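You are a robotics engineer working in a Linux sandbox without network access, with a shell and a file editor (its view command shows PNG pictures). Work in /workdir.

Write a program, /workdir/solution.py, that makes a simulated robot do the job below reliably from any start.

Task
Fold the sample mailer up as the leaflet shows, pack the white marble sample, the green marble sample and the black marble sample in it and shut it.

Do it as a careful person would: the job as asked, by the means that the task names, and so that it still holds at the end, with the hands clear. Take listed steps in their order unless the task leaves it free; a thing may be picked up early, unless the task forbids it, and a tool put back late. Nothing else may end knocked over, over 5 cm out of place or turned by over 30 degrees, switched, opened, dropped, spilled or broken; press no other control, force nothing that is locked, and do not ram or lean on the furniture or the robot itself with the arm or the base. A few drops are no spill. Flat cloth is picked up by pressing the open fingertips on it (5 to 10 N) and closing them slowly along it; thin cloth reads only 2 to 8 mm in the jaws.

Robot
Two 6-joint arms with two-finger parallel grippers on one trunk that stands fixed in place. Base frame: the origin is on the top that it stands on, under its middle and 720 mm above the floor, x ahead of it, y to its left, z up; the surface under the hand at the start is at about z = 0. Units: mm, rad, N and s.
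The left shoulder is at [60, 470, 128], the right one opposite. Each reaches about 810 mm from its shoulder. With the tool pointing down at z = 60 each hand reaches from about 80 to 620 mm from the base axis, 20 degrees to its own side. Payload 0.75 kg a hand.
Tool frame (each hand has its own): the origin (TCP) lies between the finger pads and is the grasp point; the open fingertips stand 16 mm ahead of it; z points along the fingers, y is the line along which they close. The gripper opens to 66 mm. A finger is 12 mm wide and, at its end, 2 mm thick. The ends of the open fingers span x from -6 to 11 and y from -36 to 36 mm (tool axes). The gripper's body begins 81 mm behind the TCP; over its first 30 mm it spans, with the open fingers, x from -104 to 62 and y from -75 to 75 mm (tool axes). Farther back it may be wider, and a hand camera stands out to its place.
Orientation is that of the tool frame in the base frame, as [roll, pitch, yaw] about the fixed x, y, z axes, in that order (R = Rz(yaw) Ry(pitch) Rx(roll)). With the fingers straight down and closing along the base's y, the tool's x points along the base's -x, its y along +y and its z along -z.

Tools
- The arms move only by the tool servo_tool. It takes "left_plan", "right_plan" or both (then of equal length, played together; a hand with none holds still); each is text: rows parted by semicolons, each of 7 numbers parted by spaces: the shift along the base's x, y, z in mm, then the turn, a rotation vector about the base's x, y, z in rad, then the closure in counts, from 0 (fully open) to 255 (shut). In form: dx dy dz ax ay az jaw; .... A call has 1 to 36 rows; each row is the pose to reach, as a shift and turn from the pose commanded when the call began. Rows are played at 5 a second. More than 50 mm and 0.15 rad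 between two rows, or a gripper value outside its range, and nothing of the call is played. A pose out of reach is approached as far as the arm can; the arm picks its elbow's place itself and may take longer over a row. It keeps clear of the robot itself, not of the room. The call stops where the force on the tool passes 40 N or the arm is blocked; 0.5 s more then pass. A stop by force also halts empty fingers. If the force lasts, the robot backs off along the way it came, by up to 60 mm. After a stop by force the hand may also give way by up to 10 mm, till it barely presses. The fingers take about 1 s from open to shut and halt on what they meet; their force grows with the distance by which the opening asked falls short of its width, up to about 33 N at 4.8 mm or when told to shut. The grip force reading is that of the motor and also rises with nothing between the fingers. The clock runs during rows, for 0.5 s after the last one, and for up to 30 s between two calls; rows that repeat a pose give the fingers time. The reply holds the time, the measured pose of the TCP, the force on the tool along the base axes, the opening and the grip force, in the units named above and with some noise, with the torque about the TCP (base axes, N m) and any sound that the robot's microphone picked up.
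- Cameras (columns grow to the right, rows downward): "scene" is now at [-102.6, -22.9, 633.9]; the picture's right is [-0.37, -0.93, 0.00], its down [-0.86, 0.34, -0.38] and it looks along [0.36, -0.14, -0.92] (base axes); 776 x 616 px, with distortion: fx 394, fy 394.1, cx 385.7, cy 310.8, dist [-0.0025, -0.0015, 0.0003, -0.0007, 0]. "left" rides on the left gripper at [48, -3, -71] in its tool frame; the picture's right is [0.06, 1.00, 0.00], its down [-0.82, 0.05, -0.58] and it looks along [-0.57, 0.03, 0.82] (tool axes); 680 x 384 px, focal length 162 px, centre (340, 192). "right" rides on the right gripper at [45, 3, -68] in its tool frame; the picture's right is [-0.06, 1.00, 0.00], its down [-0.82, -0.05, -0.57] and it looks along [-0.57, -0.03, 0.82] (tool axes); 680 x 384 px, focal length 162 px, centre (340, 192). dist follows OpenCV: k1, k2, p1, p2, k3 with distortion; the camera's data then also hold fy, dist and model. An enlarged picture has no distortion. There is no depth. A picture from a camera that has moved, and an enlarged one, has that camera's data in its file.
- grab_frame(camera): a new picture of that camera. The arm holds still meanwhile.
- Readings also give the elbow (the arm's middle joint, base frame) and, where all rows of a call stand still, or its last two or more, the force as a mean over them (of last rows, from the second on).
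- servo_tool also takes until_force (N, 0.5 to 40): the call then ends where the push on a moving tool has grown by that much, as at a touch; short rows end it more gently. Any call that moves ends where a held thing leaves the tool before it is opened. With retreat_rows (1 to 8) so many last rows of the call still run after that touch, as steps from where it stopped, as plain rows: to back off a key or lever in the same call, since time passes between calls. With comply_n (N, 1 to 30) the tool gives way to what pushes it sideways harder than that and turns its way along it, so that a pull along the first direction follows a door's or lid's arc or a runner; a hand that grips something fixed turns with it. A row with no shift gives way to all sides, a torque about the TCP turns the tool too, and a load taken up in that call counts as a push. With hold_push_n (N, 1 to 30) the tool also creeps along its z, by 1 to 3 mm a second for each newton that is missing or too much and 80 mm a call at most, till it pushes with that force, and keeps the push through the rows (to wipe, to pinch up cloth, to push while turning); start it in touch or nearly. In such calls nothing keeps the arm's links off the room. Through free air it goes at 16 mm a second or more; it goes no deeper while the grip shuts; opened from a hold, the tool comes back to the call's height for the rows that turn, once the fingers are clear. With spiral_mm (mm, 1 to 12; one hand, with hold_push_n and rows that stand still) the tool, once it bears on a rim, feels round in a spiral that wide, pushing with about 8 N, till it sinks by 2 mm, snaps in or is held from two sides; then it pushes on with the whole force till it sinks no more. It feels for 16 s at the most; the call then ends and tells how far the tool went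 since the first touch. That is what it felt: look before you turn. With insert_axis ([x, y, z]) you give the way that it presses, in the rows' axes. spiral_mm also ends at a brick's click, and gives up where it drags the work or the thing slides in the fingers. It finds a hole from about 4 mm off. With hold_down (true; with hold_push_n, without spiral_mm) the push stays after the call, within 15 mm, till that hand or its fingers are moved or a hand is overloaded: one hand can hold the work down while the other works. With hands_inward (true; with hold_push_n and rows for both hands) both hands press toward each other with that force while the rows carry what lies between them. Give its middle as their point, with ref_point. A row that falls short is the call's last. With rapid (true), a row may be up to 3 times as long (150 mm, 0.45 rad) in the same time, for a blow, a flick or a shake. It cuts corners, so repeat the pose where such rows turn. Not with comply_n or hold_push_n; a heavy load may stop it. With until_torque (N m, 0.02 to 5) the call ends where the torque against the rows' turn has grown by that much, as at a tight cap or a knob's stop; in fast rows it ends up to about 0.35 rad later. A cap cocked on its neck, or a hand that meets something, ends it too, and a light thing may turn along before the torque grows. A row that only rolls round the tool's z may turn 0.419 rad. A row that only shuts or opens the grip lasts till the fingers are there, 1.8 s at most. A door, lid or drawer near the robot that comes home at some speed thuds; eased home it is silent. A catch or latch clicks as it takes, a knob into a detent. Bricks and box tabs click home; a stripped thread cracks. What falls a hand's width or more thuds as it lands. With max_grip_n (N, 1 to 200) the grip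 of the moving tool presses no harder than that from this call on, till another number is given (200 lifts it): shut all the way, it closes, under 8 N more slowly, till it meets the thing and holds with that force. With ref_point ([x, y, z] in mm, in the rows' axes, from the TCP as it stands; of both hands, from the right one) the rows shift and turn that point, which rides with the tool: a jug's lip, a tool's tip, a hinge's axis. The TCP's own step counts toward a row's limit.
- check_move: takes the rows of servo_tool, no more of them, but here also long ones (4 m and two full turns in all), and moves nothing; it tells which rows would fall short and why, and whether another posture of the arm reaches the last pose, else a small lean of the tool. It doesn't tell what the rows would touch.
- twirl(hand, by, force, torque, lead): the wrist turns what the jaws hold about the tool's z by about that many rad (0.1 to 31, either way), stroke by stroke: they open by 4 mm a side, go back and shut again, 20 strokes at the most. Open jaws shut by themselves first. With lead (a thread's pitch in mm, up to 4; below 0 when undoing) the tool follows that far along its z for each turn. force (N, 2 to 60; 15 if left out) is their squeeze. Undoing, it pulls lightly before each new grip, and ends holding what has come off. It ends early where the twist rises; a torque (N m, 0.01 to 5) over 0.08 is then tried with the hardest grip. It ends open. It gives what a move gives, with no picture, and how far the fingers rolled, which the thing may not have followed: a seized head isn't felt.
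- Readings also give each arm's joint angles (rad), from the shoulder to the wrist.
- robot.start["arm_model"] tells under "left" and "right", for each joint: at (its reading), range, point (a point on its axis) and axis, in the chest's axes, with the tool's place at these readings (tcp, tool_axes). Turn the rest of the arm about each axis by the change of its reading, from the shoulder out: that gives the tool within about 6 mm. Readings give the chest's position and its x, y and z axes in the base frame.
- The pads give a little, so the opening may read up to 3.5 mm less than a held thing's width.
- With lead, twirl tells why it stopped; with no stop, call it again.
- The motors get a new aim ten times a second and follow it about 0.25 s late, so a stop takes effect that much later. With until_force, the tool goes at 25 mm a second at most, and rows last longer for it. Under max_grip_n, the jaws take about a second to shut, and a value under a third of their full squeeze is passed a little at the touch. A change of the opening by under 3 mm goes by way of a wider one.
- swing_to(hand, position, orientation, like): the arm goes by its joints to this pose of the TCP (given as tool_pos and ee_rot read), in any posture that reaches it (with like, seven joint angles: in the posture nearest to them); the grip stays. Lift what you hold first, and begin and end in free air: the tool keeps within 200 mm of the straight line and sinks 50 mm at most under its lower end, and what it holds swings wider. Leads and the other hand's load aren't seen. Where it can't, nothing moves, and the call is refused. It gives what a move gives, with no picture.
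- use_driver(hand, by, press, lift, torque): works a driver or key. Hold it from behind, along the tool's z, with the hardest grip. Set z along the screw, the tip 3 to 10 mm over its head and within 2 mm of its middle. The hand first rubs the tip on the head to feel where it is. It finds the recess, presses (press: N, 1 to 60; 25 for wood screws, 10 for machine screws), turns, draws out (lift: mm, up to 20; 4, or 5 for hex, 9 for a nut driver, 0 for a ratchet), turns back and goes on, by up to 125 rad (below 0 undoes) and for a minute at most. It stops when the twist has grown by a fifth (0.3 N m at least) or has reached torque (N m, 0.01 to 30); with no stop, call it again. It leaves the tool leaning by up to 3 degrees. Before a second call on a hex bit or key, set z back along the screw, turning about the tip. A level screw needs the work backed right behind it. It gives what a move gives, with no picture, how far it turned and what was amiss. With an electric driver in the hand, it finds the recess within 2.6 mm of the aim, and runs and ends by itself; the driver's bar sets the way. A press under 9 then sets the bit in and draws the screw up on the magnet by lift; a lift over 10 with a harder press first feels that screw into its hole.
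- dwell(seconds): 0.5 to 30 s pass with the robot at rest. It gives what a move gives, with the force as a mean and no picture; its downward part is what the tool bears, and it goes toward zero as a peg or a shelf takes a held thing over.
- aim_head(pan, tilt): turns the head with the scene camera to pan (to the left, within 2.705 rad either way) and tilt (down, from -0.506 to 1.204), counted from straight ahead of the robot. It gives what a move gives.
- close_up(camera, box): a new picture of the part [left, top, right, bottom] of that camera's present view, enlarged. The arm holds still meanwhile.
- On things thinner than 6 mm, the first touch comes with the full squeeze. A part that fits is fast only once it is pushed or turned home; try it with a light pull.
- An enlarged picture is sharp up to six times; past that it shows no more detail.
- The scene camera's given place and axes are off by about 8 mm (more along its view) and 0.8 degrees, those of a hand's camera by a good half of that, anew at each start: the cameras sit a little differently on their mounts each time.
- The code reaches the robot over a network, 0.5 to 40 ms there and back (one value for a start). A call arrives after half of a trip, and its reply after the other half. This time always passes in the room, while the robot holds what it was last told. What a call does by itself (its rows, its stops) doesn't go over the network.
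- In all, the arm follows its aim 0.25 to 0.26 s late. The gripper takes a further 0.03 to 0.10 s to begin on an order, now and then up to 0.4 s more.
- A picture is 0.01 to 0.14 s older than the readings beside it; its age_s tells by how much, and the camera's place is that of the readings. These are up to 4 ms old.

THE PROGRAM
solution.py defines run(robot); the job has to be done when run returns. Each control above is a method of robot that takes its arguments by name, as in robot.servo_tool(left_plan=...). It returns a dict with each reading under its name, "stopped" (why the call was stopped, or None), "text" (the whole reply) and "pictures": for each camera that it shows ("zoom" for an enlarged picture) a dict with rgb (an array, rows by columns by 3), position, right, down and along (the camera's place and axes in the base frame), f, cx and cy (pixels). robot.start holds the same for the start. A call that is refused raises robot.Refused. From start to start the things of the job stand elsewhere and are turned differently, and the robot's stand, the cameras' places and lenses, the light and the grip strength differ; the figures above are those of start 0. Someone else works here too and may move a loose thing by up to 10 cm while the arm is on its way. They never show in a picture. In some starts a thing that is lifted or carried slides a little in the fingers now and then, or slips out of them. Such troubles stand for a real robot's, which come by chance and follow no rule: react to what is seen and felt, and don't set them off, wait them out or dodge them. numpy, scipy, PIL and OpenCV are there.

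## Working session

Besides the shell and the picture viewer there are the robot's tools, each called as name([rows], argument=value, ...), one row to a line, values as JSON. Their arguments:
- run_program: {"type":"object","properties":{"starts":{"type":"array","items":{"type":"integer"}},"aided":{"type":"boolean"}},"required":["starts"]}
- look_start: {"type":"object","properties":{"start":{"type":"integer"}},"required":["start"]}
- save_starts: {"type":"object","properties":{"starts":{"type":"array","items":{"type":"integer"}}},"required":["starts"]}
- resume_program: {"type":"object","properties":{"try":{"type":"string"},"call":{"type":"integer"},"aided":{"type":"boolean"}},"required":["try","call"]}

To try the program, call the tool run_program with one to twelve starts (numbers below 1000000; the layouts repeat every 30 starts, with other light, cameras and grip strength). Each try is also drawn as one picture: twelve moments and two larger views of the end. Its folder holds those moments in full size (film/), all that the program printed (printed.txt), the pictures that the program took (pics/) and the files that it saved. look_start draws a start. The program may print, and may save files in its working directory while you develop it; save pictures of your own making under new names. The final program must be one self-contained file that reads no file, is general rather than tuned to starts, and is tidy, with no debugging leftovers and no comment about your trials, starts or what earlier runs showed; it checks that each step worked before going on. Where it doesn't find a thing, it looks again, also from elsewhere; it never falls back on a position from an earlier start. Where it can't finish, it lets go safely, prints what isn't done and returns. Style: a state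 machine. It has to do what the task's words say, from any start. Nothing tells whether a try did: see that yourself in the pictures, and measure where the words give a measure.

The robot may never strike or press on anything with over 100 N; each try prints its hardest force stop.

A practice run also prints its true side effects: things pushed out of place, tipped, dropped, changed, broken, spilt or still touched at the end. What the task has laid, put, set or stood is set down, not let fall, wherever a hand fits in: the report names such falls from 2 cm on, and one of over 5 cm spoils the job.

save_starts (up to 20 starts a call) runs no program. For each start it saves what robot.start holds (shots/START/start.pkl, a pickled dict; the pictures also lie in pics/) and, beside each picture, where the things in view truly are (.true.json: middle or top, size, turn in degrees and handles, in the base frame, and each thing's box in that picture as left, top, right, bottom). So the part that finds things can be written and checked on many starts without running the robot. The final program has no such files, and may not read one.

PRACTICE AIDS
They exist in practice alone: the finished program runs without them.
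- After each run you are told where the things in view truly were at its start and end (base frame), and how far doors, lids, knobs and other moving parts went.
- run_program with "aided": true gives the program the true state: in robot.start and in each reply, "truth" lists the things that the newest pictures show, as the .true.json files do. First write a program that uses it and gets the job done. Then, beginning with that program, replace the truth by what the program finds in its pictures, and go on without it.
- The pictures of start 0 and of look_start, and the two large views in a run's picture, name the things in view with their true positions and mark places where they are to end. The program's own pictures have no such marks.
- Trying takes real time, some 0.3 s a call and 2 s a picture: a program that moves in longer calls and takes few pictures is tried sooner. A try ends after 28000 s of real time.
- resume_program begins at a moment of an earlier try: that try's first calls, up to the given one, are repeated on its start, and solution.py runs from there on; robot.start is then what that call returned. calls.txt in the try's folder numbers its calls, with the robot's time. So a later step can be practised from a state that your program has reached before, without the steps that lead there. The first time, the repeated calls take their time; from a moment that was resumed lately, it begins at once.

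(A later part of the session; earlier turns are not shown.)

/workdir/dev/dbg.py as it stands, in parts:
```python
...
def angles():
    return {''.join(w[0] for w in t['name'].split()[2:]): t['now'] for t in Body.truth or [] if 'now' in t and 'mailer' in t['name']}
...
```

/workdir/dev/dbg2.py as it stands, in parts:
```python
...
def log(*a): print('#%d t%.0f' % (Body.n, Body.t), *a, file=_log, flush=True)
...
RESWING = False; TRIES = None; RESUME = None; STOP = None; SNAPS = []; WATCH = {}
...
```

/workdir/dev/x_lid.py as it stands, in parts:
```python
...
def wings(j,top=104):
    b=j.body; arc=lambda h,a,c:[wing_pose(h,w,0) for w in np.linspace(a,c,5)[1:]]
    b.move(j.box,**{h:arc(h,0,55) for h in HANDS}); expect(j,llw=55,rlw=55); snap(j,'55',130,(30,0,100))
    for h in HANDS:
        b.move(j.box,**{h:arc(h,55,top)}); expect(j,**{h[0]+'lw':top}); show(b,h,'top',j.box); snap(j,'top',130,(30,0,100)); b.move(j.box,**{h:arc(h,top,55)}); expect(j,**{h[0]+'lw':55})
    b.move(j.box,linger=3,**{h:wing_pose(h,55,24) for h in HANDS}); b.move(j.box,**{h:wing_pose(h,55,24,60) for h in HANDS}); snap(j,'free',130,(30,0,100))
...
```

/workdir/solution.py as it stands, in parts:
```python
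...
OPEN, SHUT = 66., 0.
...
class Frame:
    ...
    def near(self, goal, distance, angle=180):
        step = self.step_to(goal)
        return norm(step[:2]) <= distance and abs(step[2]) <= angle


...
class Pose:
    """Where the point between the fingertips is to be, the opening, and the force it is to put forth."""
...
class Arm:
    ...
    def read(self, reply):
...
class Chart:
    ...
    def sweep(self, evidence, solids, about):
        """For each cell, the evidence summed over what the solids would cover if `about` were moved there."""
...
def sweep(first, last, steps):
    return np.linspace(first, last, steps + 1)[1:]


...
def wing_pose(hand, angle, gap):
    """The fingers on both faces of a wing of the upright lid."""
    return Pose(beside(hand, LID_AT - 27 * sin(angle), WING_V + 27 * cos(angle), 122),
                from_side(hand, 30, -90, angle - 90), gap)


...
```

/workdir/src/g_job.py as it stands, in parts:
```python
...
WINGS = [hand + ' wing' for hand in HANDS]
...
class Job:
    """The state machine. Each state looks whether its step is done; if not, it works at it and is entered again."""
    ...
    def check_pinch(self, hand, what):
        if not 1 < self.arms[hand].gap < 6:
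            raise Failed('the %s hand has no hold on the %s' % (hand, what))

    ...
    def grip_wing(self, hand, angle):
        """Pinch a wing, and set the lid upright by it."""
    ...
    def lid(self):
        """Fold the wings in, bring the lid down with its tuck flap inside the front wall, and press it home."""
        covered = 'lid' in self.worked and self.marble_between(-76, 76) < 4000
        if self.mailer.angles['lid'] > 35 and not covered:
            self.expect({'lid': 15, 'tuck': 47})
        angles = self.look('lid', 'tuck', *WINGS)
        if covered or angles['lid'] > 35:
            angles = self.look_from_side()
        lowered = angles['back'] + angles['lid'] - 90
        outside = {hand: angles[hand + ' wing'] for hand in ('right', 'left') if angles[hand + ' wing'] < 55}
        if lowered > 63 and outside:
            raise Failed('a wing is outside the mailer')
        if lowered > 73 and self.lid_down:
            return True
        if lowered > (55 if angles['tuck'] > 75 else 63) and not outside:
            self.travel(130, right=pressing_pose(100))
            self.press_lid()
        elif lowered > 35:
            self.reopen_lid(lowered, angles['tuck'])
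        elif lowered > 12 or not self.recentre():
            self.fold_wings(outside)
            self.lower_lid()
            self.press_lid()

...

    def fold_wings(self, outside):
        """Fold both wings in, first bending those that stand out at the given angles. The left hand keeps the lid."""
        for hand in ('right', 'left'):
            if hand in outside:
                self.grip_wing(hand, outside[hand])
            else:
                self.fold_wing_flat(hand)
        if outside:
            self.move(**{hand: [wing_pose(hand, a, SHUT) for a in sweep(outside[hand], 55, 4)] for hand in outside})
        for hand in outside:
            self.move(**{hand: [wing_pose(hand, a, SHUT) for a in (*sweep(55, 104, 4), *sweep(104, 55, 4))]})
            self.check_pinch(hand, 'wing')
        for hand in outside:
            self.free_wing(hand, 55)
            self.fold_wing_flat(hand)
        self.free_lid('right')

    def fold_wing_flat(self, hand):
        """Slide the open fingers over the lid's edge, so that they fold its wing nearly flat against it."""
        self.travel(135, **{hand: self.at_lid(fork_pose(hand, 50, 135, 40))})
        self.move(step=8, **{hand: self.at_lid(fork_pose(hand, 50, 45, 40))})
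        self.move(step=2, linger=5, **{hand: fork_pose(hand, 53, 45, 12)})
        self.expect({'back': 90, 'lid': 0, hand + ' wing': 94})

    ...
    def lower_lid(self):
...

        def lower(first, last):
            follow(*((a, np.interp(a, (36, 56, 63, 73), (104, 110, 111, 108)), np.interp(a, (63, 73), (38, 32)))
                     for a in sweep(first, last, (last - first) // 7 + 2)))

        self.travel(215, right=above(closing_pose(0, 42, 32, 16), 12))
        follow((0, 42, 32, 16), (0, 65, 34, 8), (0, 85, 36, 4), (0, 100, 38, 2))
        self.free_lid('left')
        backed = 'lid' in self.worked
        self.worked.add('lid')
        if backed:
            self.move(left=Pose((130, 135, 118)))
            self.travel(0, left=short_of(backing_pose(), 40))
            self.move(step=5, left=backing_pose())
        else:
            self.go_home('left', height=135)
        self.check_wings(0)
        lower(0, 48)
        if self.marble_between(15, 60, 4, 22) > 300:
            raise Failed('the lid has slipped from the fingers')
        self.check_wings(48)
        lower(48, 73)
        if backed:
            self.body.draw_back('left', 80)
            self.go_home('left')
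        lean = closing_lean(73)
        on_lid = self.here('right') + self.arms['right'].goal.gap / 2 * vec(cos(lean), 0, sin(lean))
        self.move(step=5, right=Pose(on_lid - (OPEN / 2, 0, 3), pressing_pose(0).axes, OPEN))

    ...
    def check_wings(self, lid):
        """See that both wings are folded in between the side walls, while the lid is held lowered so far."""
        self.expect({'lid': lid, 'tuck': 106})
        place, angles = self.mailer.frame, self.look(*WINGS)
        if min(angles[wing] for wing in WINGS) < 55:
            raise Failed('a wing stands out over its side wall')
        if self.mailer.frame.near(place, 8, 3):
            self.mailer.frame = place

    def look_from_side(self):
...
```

```bash
cd /workdir && cat dev/ed.py && cat > /tmp/e1.py <<'EOF'
import re
p='/workdir/src/g_job.py'; s=open(p).read()
def sub(a,b):
    global s
    assert s.count(a)==1,(s.count(a),a); s=s.replace(a,b)
sub("""        outside = {hand: angles[hand + ' wing'] for hand in ('right', 'left') if angles[hand + ' wing'] < 55}
""","""        outside = min(angles[wing] for wing in WINGS) < 55
""")
sub("""            self.fold_wings(outside)
""","""            self.fold_wings({hand: angles[hand + ' wing'] for hand in ('right', 'left')})
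""")
sub('''    def fold_wings(self, outside):
        """Fold both wings in, first bending those that stand out at the given angles. The left hand keeps the lid."""
        for hand in ('right', 'left'):
            if hand in outside:
                self.grip_wing(hand, outside[hand])
            else:
                self.fold_wing_flat(hand)
        if outside:
            self.move(**{hand: [wing_pose(hand, a, SHUT) for a in sweep(outside[hand], 55, 4)] for hand in outside})
        for hand in outside:
            self.move(**{hand: [wing_pose(hand, a, SHUT) for a in (*sweep(55, 104, 4), *sweep(104, 55, 4))]})
            self.check_pinch(hand, 'wing')
        for hand in outside:
''','''    def fold_wings(self, wings):
        """Fold both wings in from the given angles, each hand holding for the other. The left hand keeps the lid."""
        stiff = [hand for hand in wings if wings[hand] < 72]
        for hand in stiff:
            self.grip_wing(hand, wings[hand])
        for hand in [hand for hand in wings if hand not in stiff]:
            self.fold_wing_flat(hand)
        if stiff:
            self.move(**{hand: [wing_pose(hand, a, SHUT) for a in sweep(wings[hand], 55, 4)] for hand in stiff})
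        for hand in stiff:
            self.move(**{hand: [wing_pose(hand, a, SHUT) for a in (*sweep(55, 104, 4), *sweep(104, 55, 4))]})
            self.check_pinch(hand, 'wing')
        for hand in stiff:
''')
sub("""        backed = 'lid' in self.worked
        self.worked.add('lid')
""","""        backed = 'lid' in self.worked
""")
sub("""        self.check_wings(0)
        lower(0, 48)
""","""        self.check_wings(0)
        self.worked.add('lid')
        lower(0, 48)
""")
sub("""        self.check_wings(48)
""","""        seen = self.check_wings(48)
        if not seen.near(self.mailer.frame, 8, 3):
            self.mailer.frame = seen
""")
sub('''        """See that both wings are folded in between the side walls, while the lid is held lowered so far."""
''','''        """See that both wings are folded in while the lid is held lowered so far; return where the mailer shows."""
''')
sub("""        if self.mailer.frame.near(place, 8, 3):
            self.mailer.frame = place
""","""        seen, self.mailer.frame = self.mailer.frame, place
        return seen
""")
open(p,'w').write(s)
EOF
python3 /tmp/e1.py && cat > dev/r1.py <<'EOF'
RESUME = ('077_start200', 548); RESWING = True
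N = [0]; _fw = Job.fold_wings; _mv = Job.move; _fr = Job.free_wing
def fold_wings(s, wings):
    N[0] += 1; log('fold_wings', N[0], wings); _fw(s, wings)
def move(s, **k):
    if sys._getframe(1).f_code.co_name == 'fold_wings' and list(k) == ['left'] and len(k['left']) == 8 and N[0] < 3:
        if N[0] == 1: _fr(s, 'left', 55); _mv(s, linger=4, left=Pose(gap=SHUT)); log('forced loss')
        else: log('bend skipped')
    else: _mv(s, **k)
Job.fold_wings = fold_wings; Job.move = move
EOF
./mk dbg2.py r1.py && python3 -c "import ast;ast.parse(open('solution.py').read())" && diff src/g_job.py src_083/g_job.py; grep -n "def sweep" -A4 src/*.py
```

```text
def sub(p, *pairs):
    p='/workdir/src/'+p; s=open(p).read()
    for a,b in pairs:
        assert s.count(a)==1,(p,a,s.count(a))
        s=s.replace(a,b)
    open(p,'w').write(s)
656c656
<         outside = min(angles[wing] for wing in WINGS) < 55
---
>         outside = {hand: angles[hand + ' wing'] for hand in ('right', 'left') if angles[hand + ' wing'] < 55}
667c667
<             self.fold_wings({hand: angles[hand + ' wing'] for hand in ('right', 'left')})
---
>             self.fold_wings(outside)
678,687c678,687
<     def fold_wings(self, wings):
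<         """Fold both wings in from the given angles, each hand holding for the other. The left hand keeps the lid."""
<         stiff = [hand for hand in wings if wings[hand] < 72]
<         for hand in stiff:
<             self.grip_wing(hand, wings[hand])
<         for hand in [hand for hand in wings if hand not in stiff]:
<             self.fold_wing_flat(hand)
<         if stiff:
<             self.move(**{hand: [wing_pose(hand, a, SHUT) for a in sweep(wings[hand], 55, 4)] for hand in stiff})
<         for hand in stiff:
---
>     def fold_wings(self, outside):
>         """Fold both wings in, first bending those that stand out at the given angles. The left hand keeps the lid."""
>         for hand in ('right', 'left'):
>             if hand in outside:
>                 self.grip_wing(hand, outside[hand])
>             else:
>                 self.fold_wing_flat(hand)
>         if outside:
>             self.move(**{hand: [wing_pose(hand, a, SHUT) for a in sweep(outside[hand], 55, 4)] for hand in outside})
>         for hand in outside:
689,690c689
<             self.check_pinch(hand, 'wing')
<         for hand in stiff:
---
>         for hand in outside:
722a722
>         self.worked.add('lid')
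729,730d728
<         self.check_wings(0)
<         self.worked.add('lid')
732,736c730
<         if self.marble_between(15, 60, 4, 22) > 300:
<             raise Failed('the lid has slipped from the fingers')
<         seen = self.check_wings(48)
<         if not seen.near(self.mailer.frame, 8, 3):
<             self.mailer.frame = seen
---
>         self.check_lowered(48)
756,757c750,753
<     def check_wings(self, lid):
<         """See that both wings are folded in while the lid is held lowered so far; return where the mailer shows."""
---
>     def check_lowered(self, lid):
>         """See that the lid has come down so far over the samples, with its wings between the side walls."""
>         if self.marble_between(15, 60, 4, 22) > 300:
>             raise Failed('the lid has slipped from the fingers')
761,763c757,759
<             raise Failed('a wing stands out over its side wall')
<         seen, self.mailer.frame = self.mailer.frame, place
<         return seen
---
>             raise Failed('a wing has caught on its side wall')
>         if self.mailer.frame.near(place, 8, 3):
>             self.mailer.frame = place
src/d_seeing.py:63:    def sweep(self, evidence, solids, about):
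src/d_seeing.py-64-        """For each cell, the evidence summed over what the solids would cover if `about` were moved there."""
src/d_seeing.py-65-        mask = self.cover(solids)
src/d_seeing.py-66-        anchor = np.round(self.cells(about)).astype(int)
src/d_seeing.py-67-        left, top, width, height = cv2.boundingRect(np.vstack([cv2.findNonZero(mask)[:, 0], anchor]).astype(np.int32))
--
src/f_moves.py:19:def sweep(first, last, steps):
src/f_moves.py-20-    return np.linspace(first, last, steps + 1)[1:]
src/f_moves.py-21-
src/f_moves.py-22-
src/f_moves.py-23-class Crease:
```

```bash
cd /workdir; ls runs | tail -3; tail -12 solution.py | head -5; grep -c "bend skipped" solution.py; grep -c "stiff" solution.py
```

```text
083_start230
083_start232
085_start200
    a = _ga(s, c); log('  grey %.0f' % a); return a
Eyes.grey_area = _g
RESUME = ('077_start200', 548); RESWING = True
N = [0]; _fw = Job.fold_wings; _mv = Job.move; _fr = Job.free_wing
def fold_wings(s, wings):
1
7
```

```bash
cd /workdir && ./mk && python3 -m pyflakes solution.py 2>&1 | head; awk 'length>120' solution.py | wc -l; grep -n "log(\|pickle\|open(\|RESUME" solution.py | head; python3 -c "import solution" && cp solution.py solution_086.py.bak && rm -rf src_086 && cp -r src src_086 && diff solution.py solution_083.py.bak | grep -c '^[<>]'
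```

```text
python3.13: No module named pyflakes
0
691:        red, green, blue = cv2.split(cv2.GaussianBlur(np.log(self.rgb + 4), (0, 0), .8))
48
```

run_program(starts=[240,241,242,243,245,246,247,248,250,251,252,262])

```text
start 240: the program ran to its end; ended at 1229 s after 717 calls; force stops 0; side effects: none; picture: runs/086_start240/film.png
truly, at the start (base frame, mm): sample mailer middle [109.0, -279.0, 2.0], turned -107.0 degrees; marble sample middle [293.0, 80.0, 8.0], turned 5.0 degrees; sample mailer inside top [113.0, -280.0, 3.0], turned -107.0 degrees; marble sample middle [183.0, 76.0, 8.0], turned 133.0 degrees; marble sample middle [283.0, -63.0, 8.0], turned -33.0 degrees; tumbler barrel middle [415.0, 425.0, 50.0], turned -90.0 degrees; thumb nut middle [395.0, 315.0, 8.0], turned 90.0 degrees; barrel lid middle [295.0, 315.0, 13.0], turned -90.0 degrees; tumbler frame middle [365.0, 663.0, 48.0], turned -90.0 degrees; leaflet middle [628.0, 640.0, 133.0], turned -90.0 degrees; sample mailer right lid wing middle [243.0, -423.0, 2.0], turned to 0.0 degrees (shut 90.0, open 0.0); sample mailer lid middle [271.0, -329.0, 2.0], turned to -0.0 degrees (shut 90.0, open 0.0); sample mailer tuck flap middle [348.0, -352.0, 2.0], turned to -0.0 degrees (shut 90.0, open 0.0); sample mailer right back ear middle [158.0, -408.0, 2.0], turned to 0.0 degrees (shut 90.0, open 0.0); sample mailer back wall middle [191.0, -304.0, 2.0], turned to -0.0 degrees (shut 90.0, open 0.0); sample mailer left lid wing middle [301.0, -235.0, 2.0], turned to 0.0 degrees (shut 90.0, open 0.0)
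truly, at the end (base frame, mm): sample mailer middle [213.0, -5.0, 2.0], turned -88.0 degrees; sample mailer inside top [217.0, -4.0, 3.0], turned -88.0 degrees; barrel lid middle [295.0, 315.0, 13.0], turned -90.0 degrees; tumbler barrel middle [415.0, 425.0, 50.0], turned -90.0 degrees; bearing block middle [240.0, 585.0, 14.0], turned -93.0 degrees; thumb nut middle [395.0, 315.0, 8.0], turned 90.0 degrees; bearing block middle [240.0, 645.0, 14.0], turned -80.0 degrees; sample mailer left wall top middle [211.0, 81.0, 60.0], turned to 80.9 degrees (shut 90.0, open 0.0); bearing block middle [240.0, 705.0, 14.0], turned -98.0 degrees; sample mailer left outer wall middle [211.0, 84.0, 31.0], turned to 89.6 degrees (shut 90.0, open 0.0); sample mailer left inner wall middle [211.0, 77.0, 32.0], turned to 98.3 degrees (shut 90.0, open 0.0); tumbler frame middle [365.0, 663.0, 48.0], turned -90.0 degrees; sample mailer left front ear middle [179.0, 80.0, 30.0], turned to 89.5 degrees (shut 90.0, open 0.0); sample mailer left lid wing middle [215.0, 69.0, 36.0], turned to 99.4 degrees (shut 90.0, open 0.0); sample mailer right wall top middle [216.0, -90.0, 60.0], turned to 81.3 degrees (shut 90.0, open 0.0); sample mailer right outer wall middle [216.0, -93.0, 31.0], turned to 89.6 degrees (shut 90.0, open 0.0)
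truly, parts that move: sample mailer right lid wing turns from 90 (shut) to 0 (open) degrees: 0 at the start, -3.7 to 166.9 on the way, 99.8 at the end; sample mailer lid turns from 90 (shut) to 0 (open) degrees: -0 at the start, -0.2 to 94 on the way, 93.9 at the end; sample mailer tuck flap turns from 90 (shut) to 0 (open) degrees: -0 at the start, -7.3 to 110.3 on the way, 85.3 at the end; sample mailer right back ear turns from 90 (shut) to 0 (open) degrees: 0 at the start, -20.7 to 131 on the way, 89.5 at the end; sample mailer back wall turns from 90 (shut) to 0 (open) degrees: -0 at the start, -0.1 to 145.4 on the way, 88.5 at the end; sample mailer left lid wing turns from 90 (shut) to 0 (open) degrees: 0 at the start, -5.1 to 166.6 on the way, 99.4 at the end; sample mailer right outer wall turns from 90 (shut) to 0 (open) degrees: -0 at the start, -0.5 to 90.3 on the way, 89.6 at the end; sample mailer left back ear turns from 90 (shut) to 0 (open) degrees: 0 at the start, -20.7 to 130.1 on the way, 89.5 at the end
The mailer is folded, packed and shut.

start 241: the program ran to its end; ended at 1181 s after 697 calls; force stops 0; side effects: none; picture: runs/086_start241/film.png
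truly, at the start (base frame, mm): sample mailer middle [74.0, -260.0, 2.0], turned -85.0 degrees; marble sample middle [231.0, 52.0, 8.0], turned 55.0 degrees; sample mailer inside top [78.0, -260.0, 3.0], turned -85.0 degrees; marble sample middle [269.0, -78.0, 8.0], turned -172.0 degrees; marble sample middle [369.0, 60.0, 8.0], turned -118.0 degrees; sample mailer left lid wing middle [236.0, -148.0, 2.0], turned to 0.0 degrees (shut 90.0, open 0.0); sample mailer left back ear middle [149.0, -144.0, 2.0], turned to 0.0 degrees (shut 90.0, open 0.0); sample mailer tuck flap middle [323.0, -239.0, 2.0], turned to -0.0 degrees (shut 90.0, open 0.0); sample mailer left inner wall middle [59.0, -79.0, 2.0], turned to 0.0 degrees (shut 90.0, open 0.0); sample mailer lid middle [243.0, -246.0, 2.0], turned to -0.0 degrees (shut 90.0, open 0.0); sample mailer left wall top middle [62.0, -111.0, 2.0], turned to 0.0 degrees (shut 90.0, open 0.0); sample mailer left outer wall middle [64.0, -143.0, 2.0], turned to -0.0 degrees (shut 90.0, open 0.0); sample mailer back wall middle [160.0, -253.0, 2.0], turned to -0.0 degrees (shut 90.0, open 0.0); sample mailer right lid wing middle [252.0, -344.0, 2.0], turned to 0.0 degrees (shut 90.0, open 0.0); barrel lid middle [295.0, 315.0, 13.0], turned -90.0 degrees; leaflet middle [602.0, -196.0, 133.0], turned -85.0 degrees
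truly, at the end (base frame, mm): sample mailer middle [216.0, -3.0, 2.0], turned -90.0 degrees; sample mailer inside top [220.0, -3.0, 3.0], turned -90.0 degrees; barrel lid middle [295.0, 315.0, 13.0], turned -90.0 degrees; tumbler barrel middle [415.0, 425.0, 50.0], turned -90.0 degrees; thumb nut middle [395.0, 315.0, 8.0], turned 90.0 degrees; bearing block middle [240.0, 585.0, 14.0], turned -93.0 degrees; bearing block middle [240.0, 645.0, 14.0], turned -80.0 degrees; sample mailer left wall top middle [216.0, 82.0, 60.0], turned to 80.7 degrees (shut 90.0, open 0.0); sample mailer left outer wall middle [216.0, 85.0, 31.0], turned to 89.6 degrees (shut 90.0, open 0.0); sample mailer left inner wall middle [216.0, 78.0, 32.0], turned to 98.5 degrees (shut 90.0, open 0.0); bearing block middle [240.0, 705.0, 14.0], turned -98.0 degrees; sample mailer left front ear middle [183.0, 82.0, 30.0], turned to 89.5 degrees (shut 90.0, open 0.0); sample mailer left lid wing middle [220.0, 70.0, 36.0], turned to 100.7 degrees (shut 90.0, open 0.0); tumbler frame middle [365.0, 663.0, 48.0], turned -90.0 degrees; sample mailer right wall top middle [217.0, -88.0, 60.0], turned to 83.2 degrees (shut 90.0, open 0.0); sample mailer right outer wall middle [217.0, -92.0, 31.0], turned to 89.5 degrees (shut 90.0, open 0.0)
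truly, parts that move: sample mailer left lid wing turns from 90 (shut) to 0 (open) degrees: 0 at the start, -3.5 to 169.4 on the way, 100.7 at the end; sample mailer left back ear turns from 90 (shut) to 0 (open) degrees: 0 at the start, -25.1 to 128.3 on the way, 89.5 at the end; sample mailer tuck flap turns from 90 (shut) to 0 (open) degrees: -0 at the start, -9 to 111.8 on the way, 84.6 at the end; sample mailer left inner wall turns from 90 (shut) to 0 (open) degrees: 0 at the start, 0 to 110.3 on the way, 98.5 at the end; sample mailer lid turns from 90 (shut) to 0 (open) degrees: -0 at the start, -0.2 to 94.6 on the way, 94.5 at the end; sample mailer left wall top turns from 90 (shut) to 0 (open) degrees: 0 at the start, -0.2 to 90.9 on the way, 80.7 at the end; sample mailer left outer wall turns from 90 (shut) to 0 (open) degrees: -0 at the start, -0 to 90 on the way, 89.6 at the end; sample mailer back wall turns from 90 (shut) to 0 (open) degrees: -0 at the start, -0 to 147.1 on the way, 87.9 at the end
The mailer is folded, packed and shut.

start 242: the program ran to its end; ended at 1336 s after 800 calls; force stops 1, the hardest at 40 N; side effects: none; picture: runs/086_start242/film.png
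truly, at the start (base frame, mm): sample mailer middle [72.0, -255.0, 2.0], turned -96.0 degrees; marble sample middle [472.0, 5.0, 8.0], turned -123.0 degrees; sample mailer inside top [76.0, -256.0, 3.0], turned -96.0 degrees; marble sample middle [234.0, 56.0, 8.0], turned 136.0 degrees; marble sample middle [126.0, 25.0, 8.0], turned -139.0 degrees; tumbler barrel middle [415.0, 425.0, 50.0], turned -90.0 degrees; thumb nut middle [395.0, 315.0, 8.0], turned 90.0 degrees; barrel lid middle [295.0, 315.0, 13.0], turned -90.0 degrees; tumbler frame middle [365.0, 663.0, 48.0], turned -90.0 degrees; leaflet middle [628.0, 640.0, 133.0], turned -90.0 degrees; sample mailer right lid wing middle [231.0, -371.0, 2.0], turned to 0.0 degrees (shut 90.0, open 0.0); leaflet middle [519.0, -279.0, 133.0], turned -100.0 degrees; sample mailer tuck flap middle [321.0, -282.0, 2.0], turned to -0.0 degrees (shut 90.0, open 0.0); sample mailer right back ear middle [144.0, -373.0, 2.0], turned to 0.0 degrees (shut 90.0, open 0.0); sample mailer lid middle [241.0, -273.0, 2.0], turned to -0.0 degrees (shut 90.0, open 0.0); sample mailer back wall middle [158.0, -264.0, 2.0], turned to -0.0 degrees (shut 90.0, open 0.0)
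truly, at the end (base frame, mm): sample mailer middle [217.0, -8.0, 2.0], turned -88.0 degrees; sample mailer inside top [221.0, -8.0, 3.0], turned -88.0 degrees; barrel lid middle [295.0, 315.0, 13.0], turned -90.0 degrees; tumbler barrel middle [415.0, 425.0, 50.0], turned -90.0 degrees; bearing block middle [240.0, 585.0, 14.0], turned -93.0 degrees; thumb nut middle [395.0, 315.0, 8.0], turned 90.0 degrees; bearing block middle [240.0, 645.0, 14.0], turned -80.0 degrees; leaflet middle [523.0, -280.0, 133.0], turned -101.0 degrees; sample mailer left wall top middle [214.0, 77.0, 60.0], turned to 80.0 degrees (shut 90.0, open 0.0); bearing block middle [240.0, 705.0, 14.0], turned -98.0 degrees; sample mailer left outer wall middle [214.0, 80.0, 31.0], turned to 89.6 degrees (shut 90.0, open 0.0); sample mailer left inner wall middle [214.0, 73.0, 32.0], turned to 99.2 degrees (shut 90.0, open 0.0); sample mailer left front ear middle [182.0, 76.0, 30.0], turned to 89.5 degrees (shut 90.0, open 0.0); tumbler frame middle [365.0, 663.0, 48.0], turned -90.0 degrees; sample mailer left lid wing middle [219.0, 65.0, 36.0], turned to 100.1 degrees (shut 90.0, open 0.0); sample mailer right wall top middle [219.0, -93.0, 60.0], turned to 81.9 degrees (shut 90.0, open 0.0)
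truly, parts that move: sample mailer right lid wing turns from 90 (shut) to 0 (open) degrees: 0 at the start, -3.2 to 169.1 on the way, 97.4 at the end; sample mailer tuck flap turns from 90 (shut) to 0 (open) degrees: -0 at the start, -7.1 to 109.6 on the way, 83.3 at the end; sample mailer right back ear turns from 90 (shut) to 0 (open) degrees: 0 at the start, -22 to 130.1 on the way, 89.5 at the end; sample mailer lid turns from 90 (shut) to 0 (open) degrees: -0 at the start, -0.2 to 95.7 on the way, 95.7 at the end; sample mailer back wall turns from 90 (shut) to 0 (open) degrees: -0 at the start, -0 to 146 on the way, 86.7 at the end; sample mailer right outer wall turns from 90 (shut) to 0 (open) degrees: -0 at the start, -0.1 to 90 on the way, 89.5 at the end; sample mailer left lid wing turns from 90 (shut) to 0 (open) degrees: 0 at the start, -5.3 to 169.5 on the way, 100.1 at the end; sample mailer left inner wall turns from 90 (shut) to 0 (open) degrees: 0 at the start, 0 to 110.1 on the way, 99.2 at the end
The mailer is folded, packed and shut.

start 243: the program ran to its end; ended at 1286 s after 760 calls; force stops 0; side effects: none; picture: runs/086_start243/film.png
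truly, at the start (base frame, mm): sample mailer middle [63.0, -210.0, 2.0], turned -76.0 degrees; marble sample middle [270.0, 44.0, 8.0], turned 75.0 degrees; sample mailer inside top [67.0, -209.0, 3.0], turned -76.0 degrees; marble sample middle [388.0, -59.0, 8.0], turned -134.0 degrees; marble sample middle [352.0, 62.0, 8.0], turned 178.0 degrees; sample mailer left lid wing middle [205.0, -74.0, 2.0], turned to 0.0 degrees (shut 90.0, open 0.0); sample mailer tuck flap middle [305.0, -150.0, 2.0], turned to -0.0 degrees (shut 90.0, open 0.0); sample mailer lid middle [228.0, -170.0, 2.0], turned to -0.0 degrees (shut 90.0, open 0.0); sample mailer left back ear middle [119.0, -83.0, 2.0], turned to 0.0 degrees (shut 90.0, open 0.0); leaflet middle [607.0, -271.0, 133.0], turned -94.0 degrees; sample mailer back wall middle [146.0, -190.0, 2.0], turned to -0.0 degrees (shut 90.0, open 0.0); sample mailer right lid wing middle [252.0, -265.0, 2.0], turned to 0.0 degrees (shut 90.0, open 0.0); sample mailer left wall top middle [27.0, -64.0, 2.0], turned to 0.0 degrees (shut 90.0, open 0.0); sample mailer left inner wall middle [20.0, -34.0, 2.0], turned to 0.0 degrees (shut 90.0, open 0.0); sample mailer left outer wall middle [35.0, -96.0, 2.0], turned to -0.0 degrees (shut 90.0, open 0.0); sample mailer right back ear middle [171.0, -297.0, 2.0], turned to 0.0 degrees (shut 90.0, open 0.0)
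truly, at the end (base frame, mm): sample mailer middle [219.0, 2.0, 2.0], turned -85.0 degrees; sample mailer inside top [223.0, 2.0, 3.0], turned -85.0 degrees; barrel lid middle [295.0, 315.0, 13.0], turned -90.0 degrees; tumbler barrel middle [415.0, 425.0, 50.0], turned -90.0 degrees; bearing block middle [240.0, 585.0, 14.0], turned -93.0 degrees; thumb nut middle [395.0, 315.0, 8.0], turned 90.0 degrees; bearing block middle [240.0, 645.0, 14.0], turned -80.0 degrees; sample mailer left wall top middle [211.0, 87.0, 60.0], turned to 81.7 degrees (shut 90.0, open 0.0); sample mailer left outer wall middle [211.0, 90.0, 31.0], turned to 89.6 degrees (shut 90.0, open 0.0); bearing block middle [240.0, 705.0, 14.0], turned -98.0 degrees; sample mailer left inner wall middle [211.0, 83.0, 32.0], turned to 97.5 degrees (shut 90.0, open 0.0); sample mailer left front ear middle [179.0, 84.0, 30.0], turned to 89.5 degrees (shut 90.0, open 0.0); sample mailer left lid wing middle [215.0, 75.0, 36.0], turned to 99.9 degrees (shut 90.0, open 0.0); tumbler frame middle [365.0, 663.0, 48.0], turned -90.0 degrees; leaflet middle [607.0, -271.0, 133.0], turned -94.0 degrees; sample mailer right wall top middle [226.0, -83.0, 60.0], turned to 79.6 degrees (shut 90.0, open 0.0)
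truly, parts that move: sample mailer left lid wing turns from 90 (shut) to 0 (open) degrees: 0 at the start, -2.9 to 167.7 on the way, 99.9 at the end; sample mailer tuck flap turns from 90 (shut) to 0 (open) degrees: -0 at the start, -8.8 to 106.5 on the way, 85.4 at the end; sample mailer lid turns from 90 (shut) to 0 (open) degrees: -0 at the start, -0.2 to 93.9 on the way, 93.8 at the end; sample mailer left back ear turns from 90 (shut) to 0 (open) degrees: 0 at the start, -24.3 to 130.4 on the way, 89.5 at the end; sample mailer back wall turns from 90 (shut) to 0 (open) degrees: -0 at the start, -0.1 to 146.8 on the way, 88.6 at the end; sample mailer right lid wing turns from 90 (shut) to 0 (open) degrees: 0 at the start, -2.7 to 167.1 on the way, 99.8 at the end; sample mailer left wall top turns from 90 (shut) to 0 (open) degrees: 0 at the start, -0.2 to 94.4 on the way, 81.7 at the end; sample mailer left inner wall turns from 90 (shut) to 0 (open) degrees: 0 at the start, 0 to 110.2 on the way, 97.5 at the end
The mailer is folded, packed and shut.

start 245: the program ran to its end; ended at 1305 s after 778 calls; force stops 0; side effects: none; picture: runs/086_start245/film.png
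truly, at the start (base frame, mm): sample mailer middle [175.0, -325.0, 2.0], turned -102.0 degrees; marble sample middle [102.0, 48.0, 8.0], turned -111.0 degrees; sample mailer inside top [179.0, -325.0, 3.0], turned -102.0 degrees; marble sample middle [265.0, -75.0, 8.0], turned -72.0 degrees; marble sample middle [292.0, 95.0, 8.0], turned -152.0 degrees; sample mailer left inner wall middle [214.0, -147.0, 2.0], turned to 0.0 degrees (shut 90.0, open 0.0); sample mailer left wall top middle [207.0, -178.0, 2.0], turned to 0.0 degrees (shut 90.0, open 0.0); sample mailer tuck flap middle [419.0, -378.0, 2.0], turned to -0.0 degrees (shut 90.0, open 0.0); sample mailer right lid wing middle [321.0, -457.0, 2.0], turned to 0.0 degrees (shut 90.0, open 0.0); sample mailer left outer wall middle [200.0, -210.0, 2.0], turned to -0.0 degrees (shut 90.0, open 0.0); sample mailer lid middle [341.0, -361.0, 2.0], turned to -0.0 degrees (shut 90.0, open 0.0); sample mailer left back ear middle [281.0, -235.0, 2.0], turned to 0.0 degrees (shut 90.0, open 0.0); leaflet middle [554.0, -250.0, 133.0], turned -89.0 degrees; sample mailer left front ear middle [116.0, -199.0, 2.0], turned to -0.0 degrees (shut 90.0, open 0.0); sample mailer back wall middle [259.0, -343.0, 2.0], turned to -0.0 degrees (shut 90.0, open 0.0); sample mailer right back ear middle [234.0, -450.0, 2.0], turned to 0.0 degrees (shut 90.0, open 0.0)
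truly, at the end (base frame, mm): sample mailer middle [211.0, 2.0, 2.0], turned -89.0 degrees; sample mailer inside top [215.0, 2.0, 3.0], turned -89.0 degrees; barrel lid middle [295.0, 315.0, 13.0], turned -90.0 degrees; tumbler barrel middle [415.0, 425.0, 50.0], turned -90.0 degrees; bearing block middle [240.0, 585.0, 14.0], turned -93.0 degrees; thumb nut middle [395.0, 315.0, 8.0], turned 90.0 degrees; bearing block middle [240.0, 645.0, 14.0], turned -80.0 degrees; sample mailer left wall top middle [209.0, 87.0, 60.0], turned to 81.3 degrees (shut 90.0, open 0.0); leaflet middle [554.0, -250.0, 133.0], turned -89.0 degrees; sample mailer left outer wall middle [209.0, 91.0, 31.0], turned to 89.6 degrees (shut 90.0, open 0.0); sample mailer left inner wall middle [209.0, 84.0, 32.0], turned to 97.9 degrees (shut 90.0, open 0.0); bearing block middle [240.0, 705.0, 14.0], turned -98.0 degrees; sample mailer left front ear middle [176.0, 87.0, 30.0], turned to 89.5 degrees (shut 90.0, open 0.0); sample mailer left lid wing middle [213.0, 75.0, 36.0], turned to 101.1 degrees (shut 90.0, open 0.0); tumbler frame middle [365.0, 663.0, 48.0], turned -90.0 degrees; sample mailer right wall top middle [212.0, -83.0, 60.0], turned to 81.9 degrees (shut 90.0, open 0.0)
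truly, parts that move: sample mailer left inner wall turns from 90 (shut) to 0 (open) degrees: 0 at the start, 0 to 105.9 on the way, 97.9 at the end; sample mailer left wall top turns from 90 (shut) to 0 (open) degrees: 0 at the start, -0.3 to 96.7 on the way, 81.3 at the end; sample mailer tuck flap turns from 90 (shut) to 0 (open) degrees: -0 at the start, -5.4 to 112.4 on the way, 84.6 at the end; sample mailer right lid wing turns from 90 (shut) to 0 (open) degrees: 0 at the start, -2.4 to 165.7 on the way, 97.9 at the end; sample mailer left outer wall turns from 90 (shut) to 0 (open) degrees: -0 at the start, -0.1 to 89.8 on the way, 89.6 at the end; sample mailer lid turns from 90 (shut) to 0 (open) degrees: -0 at the start, -0.4 to 94.6 on the way, 94.5 at the end; sample mailer left back ear turns from 90 (shut) to 0 (open) degrees: 0 at the start, -25.2 to 132.6 on the way, 89.5 at the end; sample mailer left front ear turns from 90 (shut) to 0 (open) degrees: -0 at the start, -32.5 to 138.5 on the way, 89.5 at the end
The mailer is folded, packed and shut.

start 246: the program ran to its end; ended at 1244 s after 733 calls; force stops 0; side effects: none; picture: runs/086_start246/film.png
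truly, at the start (base frame, mm): sample mailer middle [107.0, -240.0, 2.0], turned -114.0 degrees; marble sample middle [180.0, 37.0, 8.0], turned 163.0 degrees; sample mailer inside top [111.0, -242.0, 3.0], turned -114.0 degrees; marble sample middle [243.0, 137.0, 8.0], turned -84.0 degrees; marble sample middle [280.0, -41.0, 8.0], turned 114.0 degrees; tumbler barrel middle [415.0, 425.0, 50.0], turned -90.0 degrees; sample mailer tuck flap middle [335.0, -343.0, 2.0], turned to -0.0 degrees (shut 90.0, open 0.0); thumb nut middle [395.0, 315.0, 8.0], turned 90.0 degrees; barrel lid middle [295.0, 315.0, 13.0], turned -90.0 degrees; bearing block middle [240.0, 585.0, 14.0], turned -93.0 degrees; sample mailer lid middle [262.0, -310.0, 2.0], turned to -0.0 degrees (shut 90.0, open 0.0); sample mailer right lid wing middle [222.0, -400.0, 2.0], turned to 0.0 degrees (shut 90.0, open 0.0); tumbler frame middle [365.0, 663.0, 48.0], turned -90.0 degrees; leaflet middle [629.0, 640.0, 133.0], turned -90.0 degrees; bearing block middle [240.0, 645.0, 14.0], turned -80.0 degrees; sample mailer left lid wing middle [303.0, -221.0, 2.0], turned to 0.0 degrees (shut 90.0, open 0.0)
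truly, at the end (base frame, mm): sample mailer middle [235.0, -1.0, 2.0], turned -89.0 degrees; sample mailer inside top [239.0, -1.0, 3.0], turned -89.0 degrees; barrel lid middle [295.0, 315.0, 13.0], turned -90.0 degrees; tumbler barrel middle [415.0, 425.0, 50.0], turned -90.0 degrees; bearing block middle [240.0, 585.0, 14.0], turned -93.0 degrees; thumb nut middle [395.0, 315.0, 8.0], turned 90.0 degrees; bearing block middle [240.0, 645.0, 14.0], turned -80.0 degrees; sample mailer left wall top middle [234.0, 84.0, 60.0], turned to 79.9 degrees (shut 90.0, open 0.0); bearing block middle [240.0, 705.0, 14.0], turned -98.0 degrees; sample mailer left outer wall middle [234.0, 87.0, 31.0], turned to 89.6 degrees (shut 90.0, open 0.0); sample mailer left front ear middle [201.0, 84.0, 30.0], turned to 89.5 degrees (shut 90.0, open 0.0); sample mailer left inner wall middle [234.0, 80.0, 32.0], turned to 99.3 degrees (shut 90.0, open 0.0); tumbler frame middle [365.0, 663.0, 48.0], turned -90.0 degrees; sample mailer left lid wing middle [238.0, 72.0, 36.0], turned to 100.8 degrees (shut 90.0, open 0.0); sample mailer right wall top middle [236.0, -86.0, 60.0], turned to 81.1 degrees (shut 90.0, open 0.0); sample mailer right outer wall middle [236.0, -90.0, 31.0], turned to 89.6 degrees (shut 90.0, open 0.0)
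truly, parts that move: sample mailer tuck flap turns from 90 (shut) to 0 (open) degrees: -0 at the start, -6.9 to 110.4 on the way, 84.5 at the end; sample mailer lid turns from 90 (shut) to 0 (open) degrees: -0 at the start, -0.1 to 94.7 on the way, 94.6 at the end; sample mailer right lid wing turns from 90 (shut) to 0 (open) degrees: 0 at the start, -2 to 165.7 on the way, 99.2 at the end; sample mailer left lid wing turns from 90 (shut) to 0 (open) degrees: 0 at the start, -3.5 to 169.7 on the way, 100.8 at the end; sample mailer back wall turns from 90 (shut) to 0 (open) degrees: -0 at the start, -0.1 to 145.6 on the way, 87.7 at the end; sample mailer right back ear turns from 90 (shut) to 0 (open) degrees: 0 at the start, -21.2 to 131.4 on the way, 89.5 at the end; sample mailer left inner wall turns from 90 (shut) to 0 (open) degrees: 0 at the start, 0 to 109.9 on the way, 99.3 at the end; sample mailer left wall top turns from 90 (shut) to 0 (open) degrees: 0 at the start, -0.3 to 90.6 on the way, 79.9 at the end
The mailer is folded, packed and shut.

start 247: the program ran to its end; ended at 1181 s after 693 calls; force stops 0; side effects: none; picture: runs/086_start247/film.png
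truly, at the start (base frame, mm): sample mailer middle [138.0, -279.0, 2.0], turned -87.0 degrees; marble sample middle [316.0, -68.0, 8.0], turned 75.0 degrees; sample mailer inside top [142.0, -279.0, 3.0], turned -87.0 degrees; marble sample middle [328.0, 143.0, 8.0], turned 67.0 degrees; marble sample middle [212.0, -38.0, 8.0], turned 68.0 degrees; tumbler barrel middle [415.0, 425.0, 50.0], turned -90.0 degrees; sample mailer right lid wing middle [312.0, -370.0, 2.0], turned to 0.0 degrees (shut 90.0, open 0.0); sample mailer lid middle [307.0, -272.0, 2.0], turned to -0.0 degrees (shut 90.0, open 0.0); sample mailer tuck flap middle [387.0, -268.0, 2.0], turned to -0.0 degrees (shut 90.0, open 0.0); sample mailer right back ear middle [227.0, -385.0, 2.0], turned to 0.0 degrees (shut 90.0, open 0.0); sample mailer back wall middle [223.0, -275.0, 2.0], turned to -0.0 degrees (shut 90.0, open 0.0); thumb nut middle [395.0, 315.0, 8.0], turned 90.0 degrees; barrel lid middle [295.0, 315.0, 13.0], turned -90.0 degrees; bearing block middle [240.0, 585.0, 14.0], turned -93.0 degrees; sample mailer left lid wing middle [303.0, -173.0, 2.0], turned to 0.0 degrees (shut 90.0, open 0.0); sample mailer right outer wall middle [143.0, -397.0, 2.0], turned to -0.0 degrees (shut 90.0, open 0.0)
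truly, at the end (base frame, mm): sample mailer middle [220.0, 4.0, 2.0], turned -88.0 degrees; sample mailer inside top [224.0, 4.0, 3.0], turned -88.0 degrees; barrel lid middle [295.0, 315.0, 13.0], turned -90.0 degrees; tumbler barrel middle [415.0, 425.0, 50.0], turned -90.0 degrees; bearing block middle [240.0, 585.0, 14.0], turned -93.0 degrees; thumb nut middle [395.0, 315.0, 8.0], turned 90.0 degrees; bearing block middle [240.0, 645.0, 14.0], turned -80.0 degrees; sample mailer left wall top middle [217.0, 89.0, 60.0], turned to 80.7 degrees (shut 90.0, open 0.0); sample mailer left outer wall middle [217.0, 92.0, 31.0], turned to 89.6 degrees (shut 90.0, open 0.0); sample mailer left inner wall middle [217.0, 85.0, 32.0], turned to 98.5 degrees (shut 90.0, open 0.0); bearing block middle [240.0, 705.0, 14.0], turned -98.0 degrees; sample mailer left lid wing middle [220.0, 77.0, 36.0], turned to 100.8 degrees (shut 90.0, open 0.0); tumbler frame middle [365.0, 663.0, 48.0], turned -90.0 degrees; leaflet middle [557.0, -192.0, 133.0], turned -90.0 degrees; sample mailer right wall top middle [223.0, -81.0, 60.0], turned to 83.8 degrees (shut 90.0, open 0.0); sample mailer right outer wall middle [223.0, -85.0, 31.0], turned to 89.5 degrees (shut 90.0, open 0.0)
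truly, parts that move: sample mailer right lid wing turns from 90 (shut) to 0 (open) degrees: 0 at the start, -1.6 to 165.9 on the way, 99.2 at the end; sample mailer lid turns from 90 (shut) to 0 (open) degrees: -0 at the start, -0.1 to 94 on the way, 94 at the end; sample mailer tuck flap turns from 90 (shut) to 0 (open) degrees: -0 at the start, -9.1 to 111.7 on the way, 85.2 at the end; sample mailer right back ear turns from 90 (shut) to 0 (open) degrees: 0 at the start, -24.8 to 124.1 on the way, 89.5 at the end; sample mailer back wall turns from 90 (shut) to 0 (open) degrees: -0 at the start, -0 to 147 on the way, 88.4 at the end; sample mailer left lid wing turns from 90 (shut) to 0 (open) degrees: 0 at the start, -3.8 to 170.4 on the way, 100.8 at the end; sample mailer right outer wall turns from 90 (shut) to 0 (open) degrees: -0 at the start, -0.1 to 90 on the way, 89.5 at the end; sample mailer right wall top turns from 90 (shut) to 0 (open) degrees: 0 at the start, -0.2 to 97.8 on the way, 83.8 at the end
The mailer is folded, packed and shut.

start 248: the program ran to its end; ended at 1253 s after 729 calls; force stops 0; side effects: none; picture: runs/086_start248/film.png
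truly, at the start (base frame, mm): sample mailer middle [200.0, -261.0, 2.0], turned -85.0 degrees; marble sample middle [264.0, -31.0, 8.0], turned 39.0 degrees; sample mailer inside top [204.0, -261.0, 3.0], turned -85.0 degrees; marble sample middle [401.0, -92.0, 8.0], turned -7.0 degrees; marble sample middle [259.0, 165.0, 8.0], turned -79.0 degrees; sample mailer left inner wall middle [185.0, -80.0, 2.0], turned to 0.0 degrees (shut 90.0, open 0.0); sample mailer left back ear middle [275.0, -145.0, 2.0], turned to 0.0 degrees (shut 90.0, open 0.0); sample mailer left wall top middle [187.0, -112.0, 2.0], turned to 0.0 degrees (shut 90.0, open 0.0); sample mailer left lid wing middle [361.0, -149.0, 2.0], turned to 0.0 degrees (shut 90.0, open 0.0); sample mailer left outer wall middle [190.0, -144.0, 2.0], turned to -0.0 degrees (shut 90.0, open 0.0); sample mailer right back ear middle [293.0, -364.0, 2.0], turned to 0.0 degrees (shut 90.0, open 0.0); sample mailer right outer wall middle [210.0, -379.0, 2.0], turned to -0.0 degrees (shut 90.0, open 0.0); sample mailer right wall top middle [212.0, -411.0, 2.0], turned to 0.0 degrees (shut 90.0, open 0.0); sample mailer left front ear middle [107.0, -159.0, 2.0], turned to -0.0 degrees (shut 90.0, open 0.0); sample mailer right inner wall middle [215.0, -442.0, 2.0], turned to 0.0 degrees (shut 90.0, open 0.0); sample mailer back wall middle [285.0, -254.0, 2.0], turned to -0.0 degrees (shut 90.0, open 0.0)
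truly, at the end (base frame, mm): sample mailer middle [219.0, 3.0, 2.0], turned -86.0 degrees; sample mailer inside top [223.0, 3.0, 3.0], turned -86.0 degrees; barrel lid middle [295.0, 315.0, 13.0], turned -90.0 degrees; tumbler barrel middle [415.0, 425.0, 50.0], turned -90.0 degrees; bearing block middle [240.0, 585.0, 14.0], turned -93.0 degrees; thumb nut middle [395.0, 315.0, 8.0], turned 90.0 degrees; bearing block middle [240.0, 645.0, 14.0], turned -80.0 degrees; sample mailer left wall top middle [212.0, 88.0, 60.0], turned to 80.5 degrees (shut 90.0, open 0.0); sample mailer left outer wall middle [212.0, 91.0, 31.0], turned to 89.6 degrees (shut 90.0, open 0.0); sample mailer left inner wall middle [213.0, 84.0, 32.0], turned to 98.7 degrees (shut 90.0, open 0.0); sample mailer left front ear middle [180.0, 85.0, 30.0], turned to 89.5 degrees (shut 90.0, open 0.0); bearing block middle [240.0, 705.0, 14.0], turned -98.0 degrees; sample mailer left lid wing middle [218.0, 76.0, 36.0], turned to 100.5 degrees (shut 90.0, open 0.0); tumbler frame middle [365.0, 663.0, 48.0], turned -90.0 degrees; sample mailer right wall top middle [225.0, -82.0, 60.0], turned to 80.8 degrees (shut 90.0, open 0.0); leaflet middle [580.0, -216.0, 133.0], turned -86.0 degrees
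truly, parts that move: sample mailer left inner wall turns from 90 (shut) to 0 (open) degrees: 0 at the start, 0 to 105 on the way, 98.7 at the end; sample mailer left back ear turns from 90 (shut) to 0 (open) degrees: 0 at the start, -15.2 to 127.6 on the way, 89.5 at the end; sample mailer left wall top turns from 90 (shut) to 0 (open) degrees: 0 at the start, -0.3 to 89.7 on the way, 80.5 at the end; sample mailer left lid wing turns from 90 (shut) to 0 (open) degrees: 0 at the start, -2.8 to 170.9 on the way, 100.5 at the end; sample mailer left outer wall turns from 90 (shut) to 0 (open) degrees: -0 at the start, -0 to 89.8 on the way, 89.6 at the end; sample mailer right back ear turns from 90 (shut) to 0 (open) degrees: 0 at the start, -15.2 to 127.2 on the way, 89.5 at the end; sample mailer right outer wall turns from 90 (shut) to 0 (open) degrees: -0 at the start, -0.1 to 90.3 on the way, 89.6 at the end; sample mailer right wall top turns from 90 (shut) to 0 (open) degrees: 0 at the start, -0.2 to 98 on the way, 80.8 at the end
The mailer is folded, packed and shut.

start 250: the program ran to its end; ended at 1357 s after 817 calls; force stops 0; side effects: none; picture: runs/086_start250/film.png
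truly, at the start (base frame, mm): sample mailer middle [133.0, -282.0, 2.0], turned -85.0 degrees; marble sample middle [186.0, -36.0, 8.0], turned -23.0 degrees; sample mailer inside top [137.0, -281.0, 3.0], turned -85.0 degrees; marble sample middle [299.0, 44.0, 8.0], turned 48.0 degrees; marble sample middle [145.0, 108.0, 8.0], turned -71.0 degrees; sample mailer left lid wing middle [294.0, -170.0, 2.0], turned to 0.0 degrees (shut 90.0, open 0.0); sample mailer right lid wing middle [310.0, -366.0, 2.0], turned to 0.0 degrees (shut 90.0, open 0.0); sample mailer left back ear middle [208.0, -165.0, 2.0], turned to 0.0 degrees (shut 90.0, open 0.0); sample mailer left inner wall middle [118.0, -101.0, 2.0], turned to 0.0 degrees (shut 90.0, open 0.0); sample mailer right back ear middle [225.0, -384.0, 2.0], turned to 0.0 degrees (shut 90.0, open 0.0); sample mailer left wall top middle [120.0, -132.0, 2.0], turned to 0.0 degrees (shut 90.0, open 0.0); sample mailer lid middle [301.0, -268.0, 2.0], turned to -0.0 degrees (shut 90.0, open 0.0); sample mailer left outer wall middle [123.0, -165.0, 2.0], turned to -0.0 degrees (shut 90.0, open 0.0); sample mailer right wall top middle [145.0, -431.0, 2.0], turned to 0.0 degrees (shut 90.0, open 0.0); sample mailer tuck flap middle [381.0, -261.0, 2.0], turned to -0.0 degrees (shut 90.0, open 0.0); sample mailer back wall middle [218.0, -275.0, 2.0], turned to -0.0 degrees (shut 90.0, open 0.0)
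truly, at the end (base frame, mm): sample mailer middle [205.0, -3.0, 2.0], turned -89.0 degrees; sample mailer inside top [209.0, -3.0, 3.0], turned -89.0 degrees; barrel lid middle [295.0, 315.0, 13.0], turned -90.0 degrees; tumbler barrel middle [415.0, 425.0, 50.0], turned -90.0 degrees; bearing block middle [240.0, 585.0, 14.0], turned -93.0 degrees; thumb nut middle [395.0, 315.0, 8.0], turned 90.0 degrees; bearing block middle [240.0, 645.0, 14.0], turned -80.0 degrees; leaflet middle [561.0, -265.0, 133.0], turned -79.0 degrees; sample mailer left wall top middle [204.0, 82.0, 60.0], turned to 80.6 degrees (shut 90.0, open 0.0); bearing block middle [240.0, 705.0, 14.0], turned -98.0 degrees; sample mailer left outer wall middle [204.0, 85.0, 31.0], turned to 89.6 degrees (shut 90.0, open 0.0); sample mailer left inner wall middle [204.0, 78.0, 32.0], turned to 98.6 degrees (shut 90.0, open 0.0); tumbler frame middle [365.0, 663.0, 48.0], turned -90.0 degrees; sample mailer left front ear middle [172.0, 82.0, 30.0], turned to 89.5 degrees (shut 90.0, open 0.0); sample mailer left lid wing middle [207.0, 70.0, 36.0], turned to 99.9 degrees (shut 90.0, open 0.0); sample mailer right wall top middle [207.0, -88.0, 60.0], turned to 82.0 degrees (shut 90.0, open 0.0)
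truly, parts that move: sample mailer left lid wing turns from 90 (shut) to 0 (open) degrees: 0 at the start, -4.3 to 167.7 on the way, 99.9 at the end; sample mailer right lid wing turns from 90 (shut) to 0 (open) degrees: 0 at the start, -2.5 to 166.6 on the way, 98.4 at the end; sample mailer left back ear turns from 90 (shut) to 0 (open) degrees: 0 at the start, -16.4 to 124.9 on the way, 89.5 at the end; sample mailer left inner wall turns from 90 (shut) to 0 (open) degrees: 0 at the start, 0 to 109.4 on the way, 98.6 at the end; sample mailer right back ear turns from 90 (shut) to 0 (open) degrees: 0 at the start, -16.4 to 129.8 on the way, 89.5 at the end; sample mailer left wall top turns from 90 (shut) to 0 (open) degrees: 0 at the start, -0.3 to 89.8 on the way, 80.6 at the end; sample mailer lid turns from 90 (shut) to 0 (open) degrees: -0 at the start, -0.3 to 93.9 on the way, 93.8 at the end; sample mailer left outer wall turns from 90 (shut) to 0 (open) degrees: -0 at the start, -0 to 90 on the way, 89.6 at the end
The mailer is folded, packed and shut.

start 251: the program ran to its end; ended at 1240 s after 710 calls; force stops 0; side effects: none; picture: runs/086_start251/film.png
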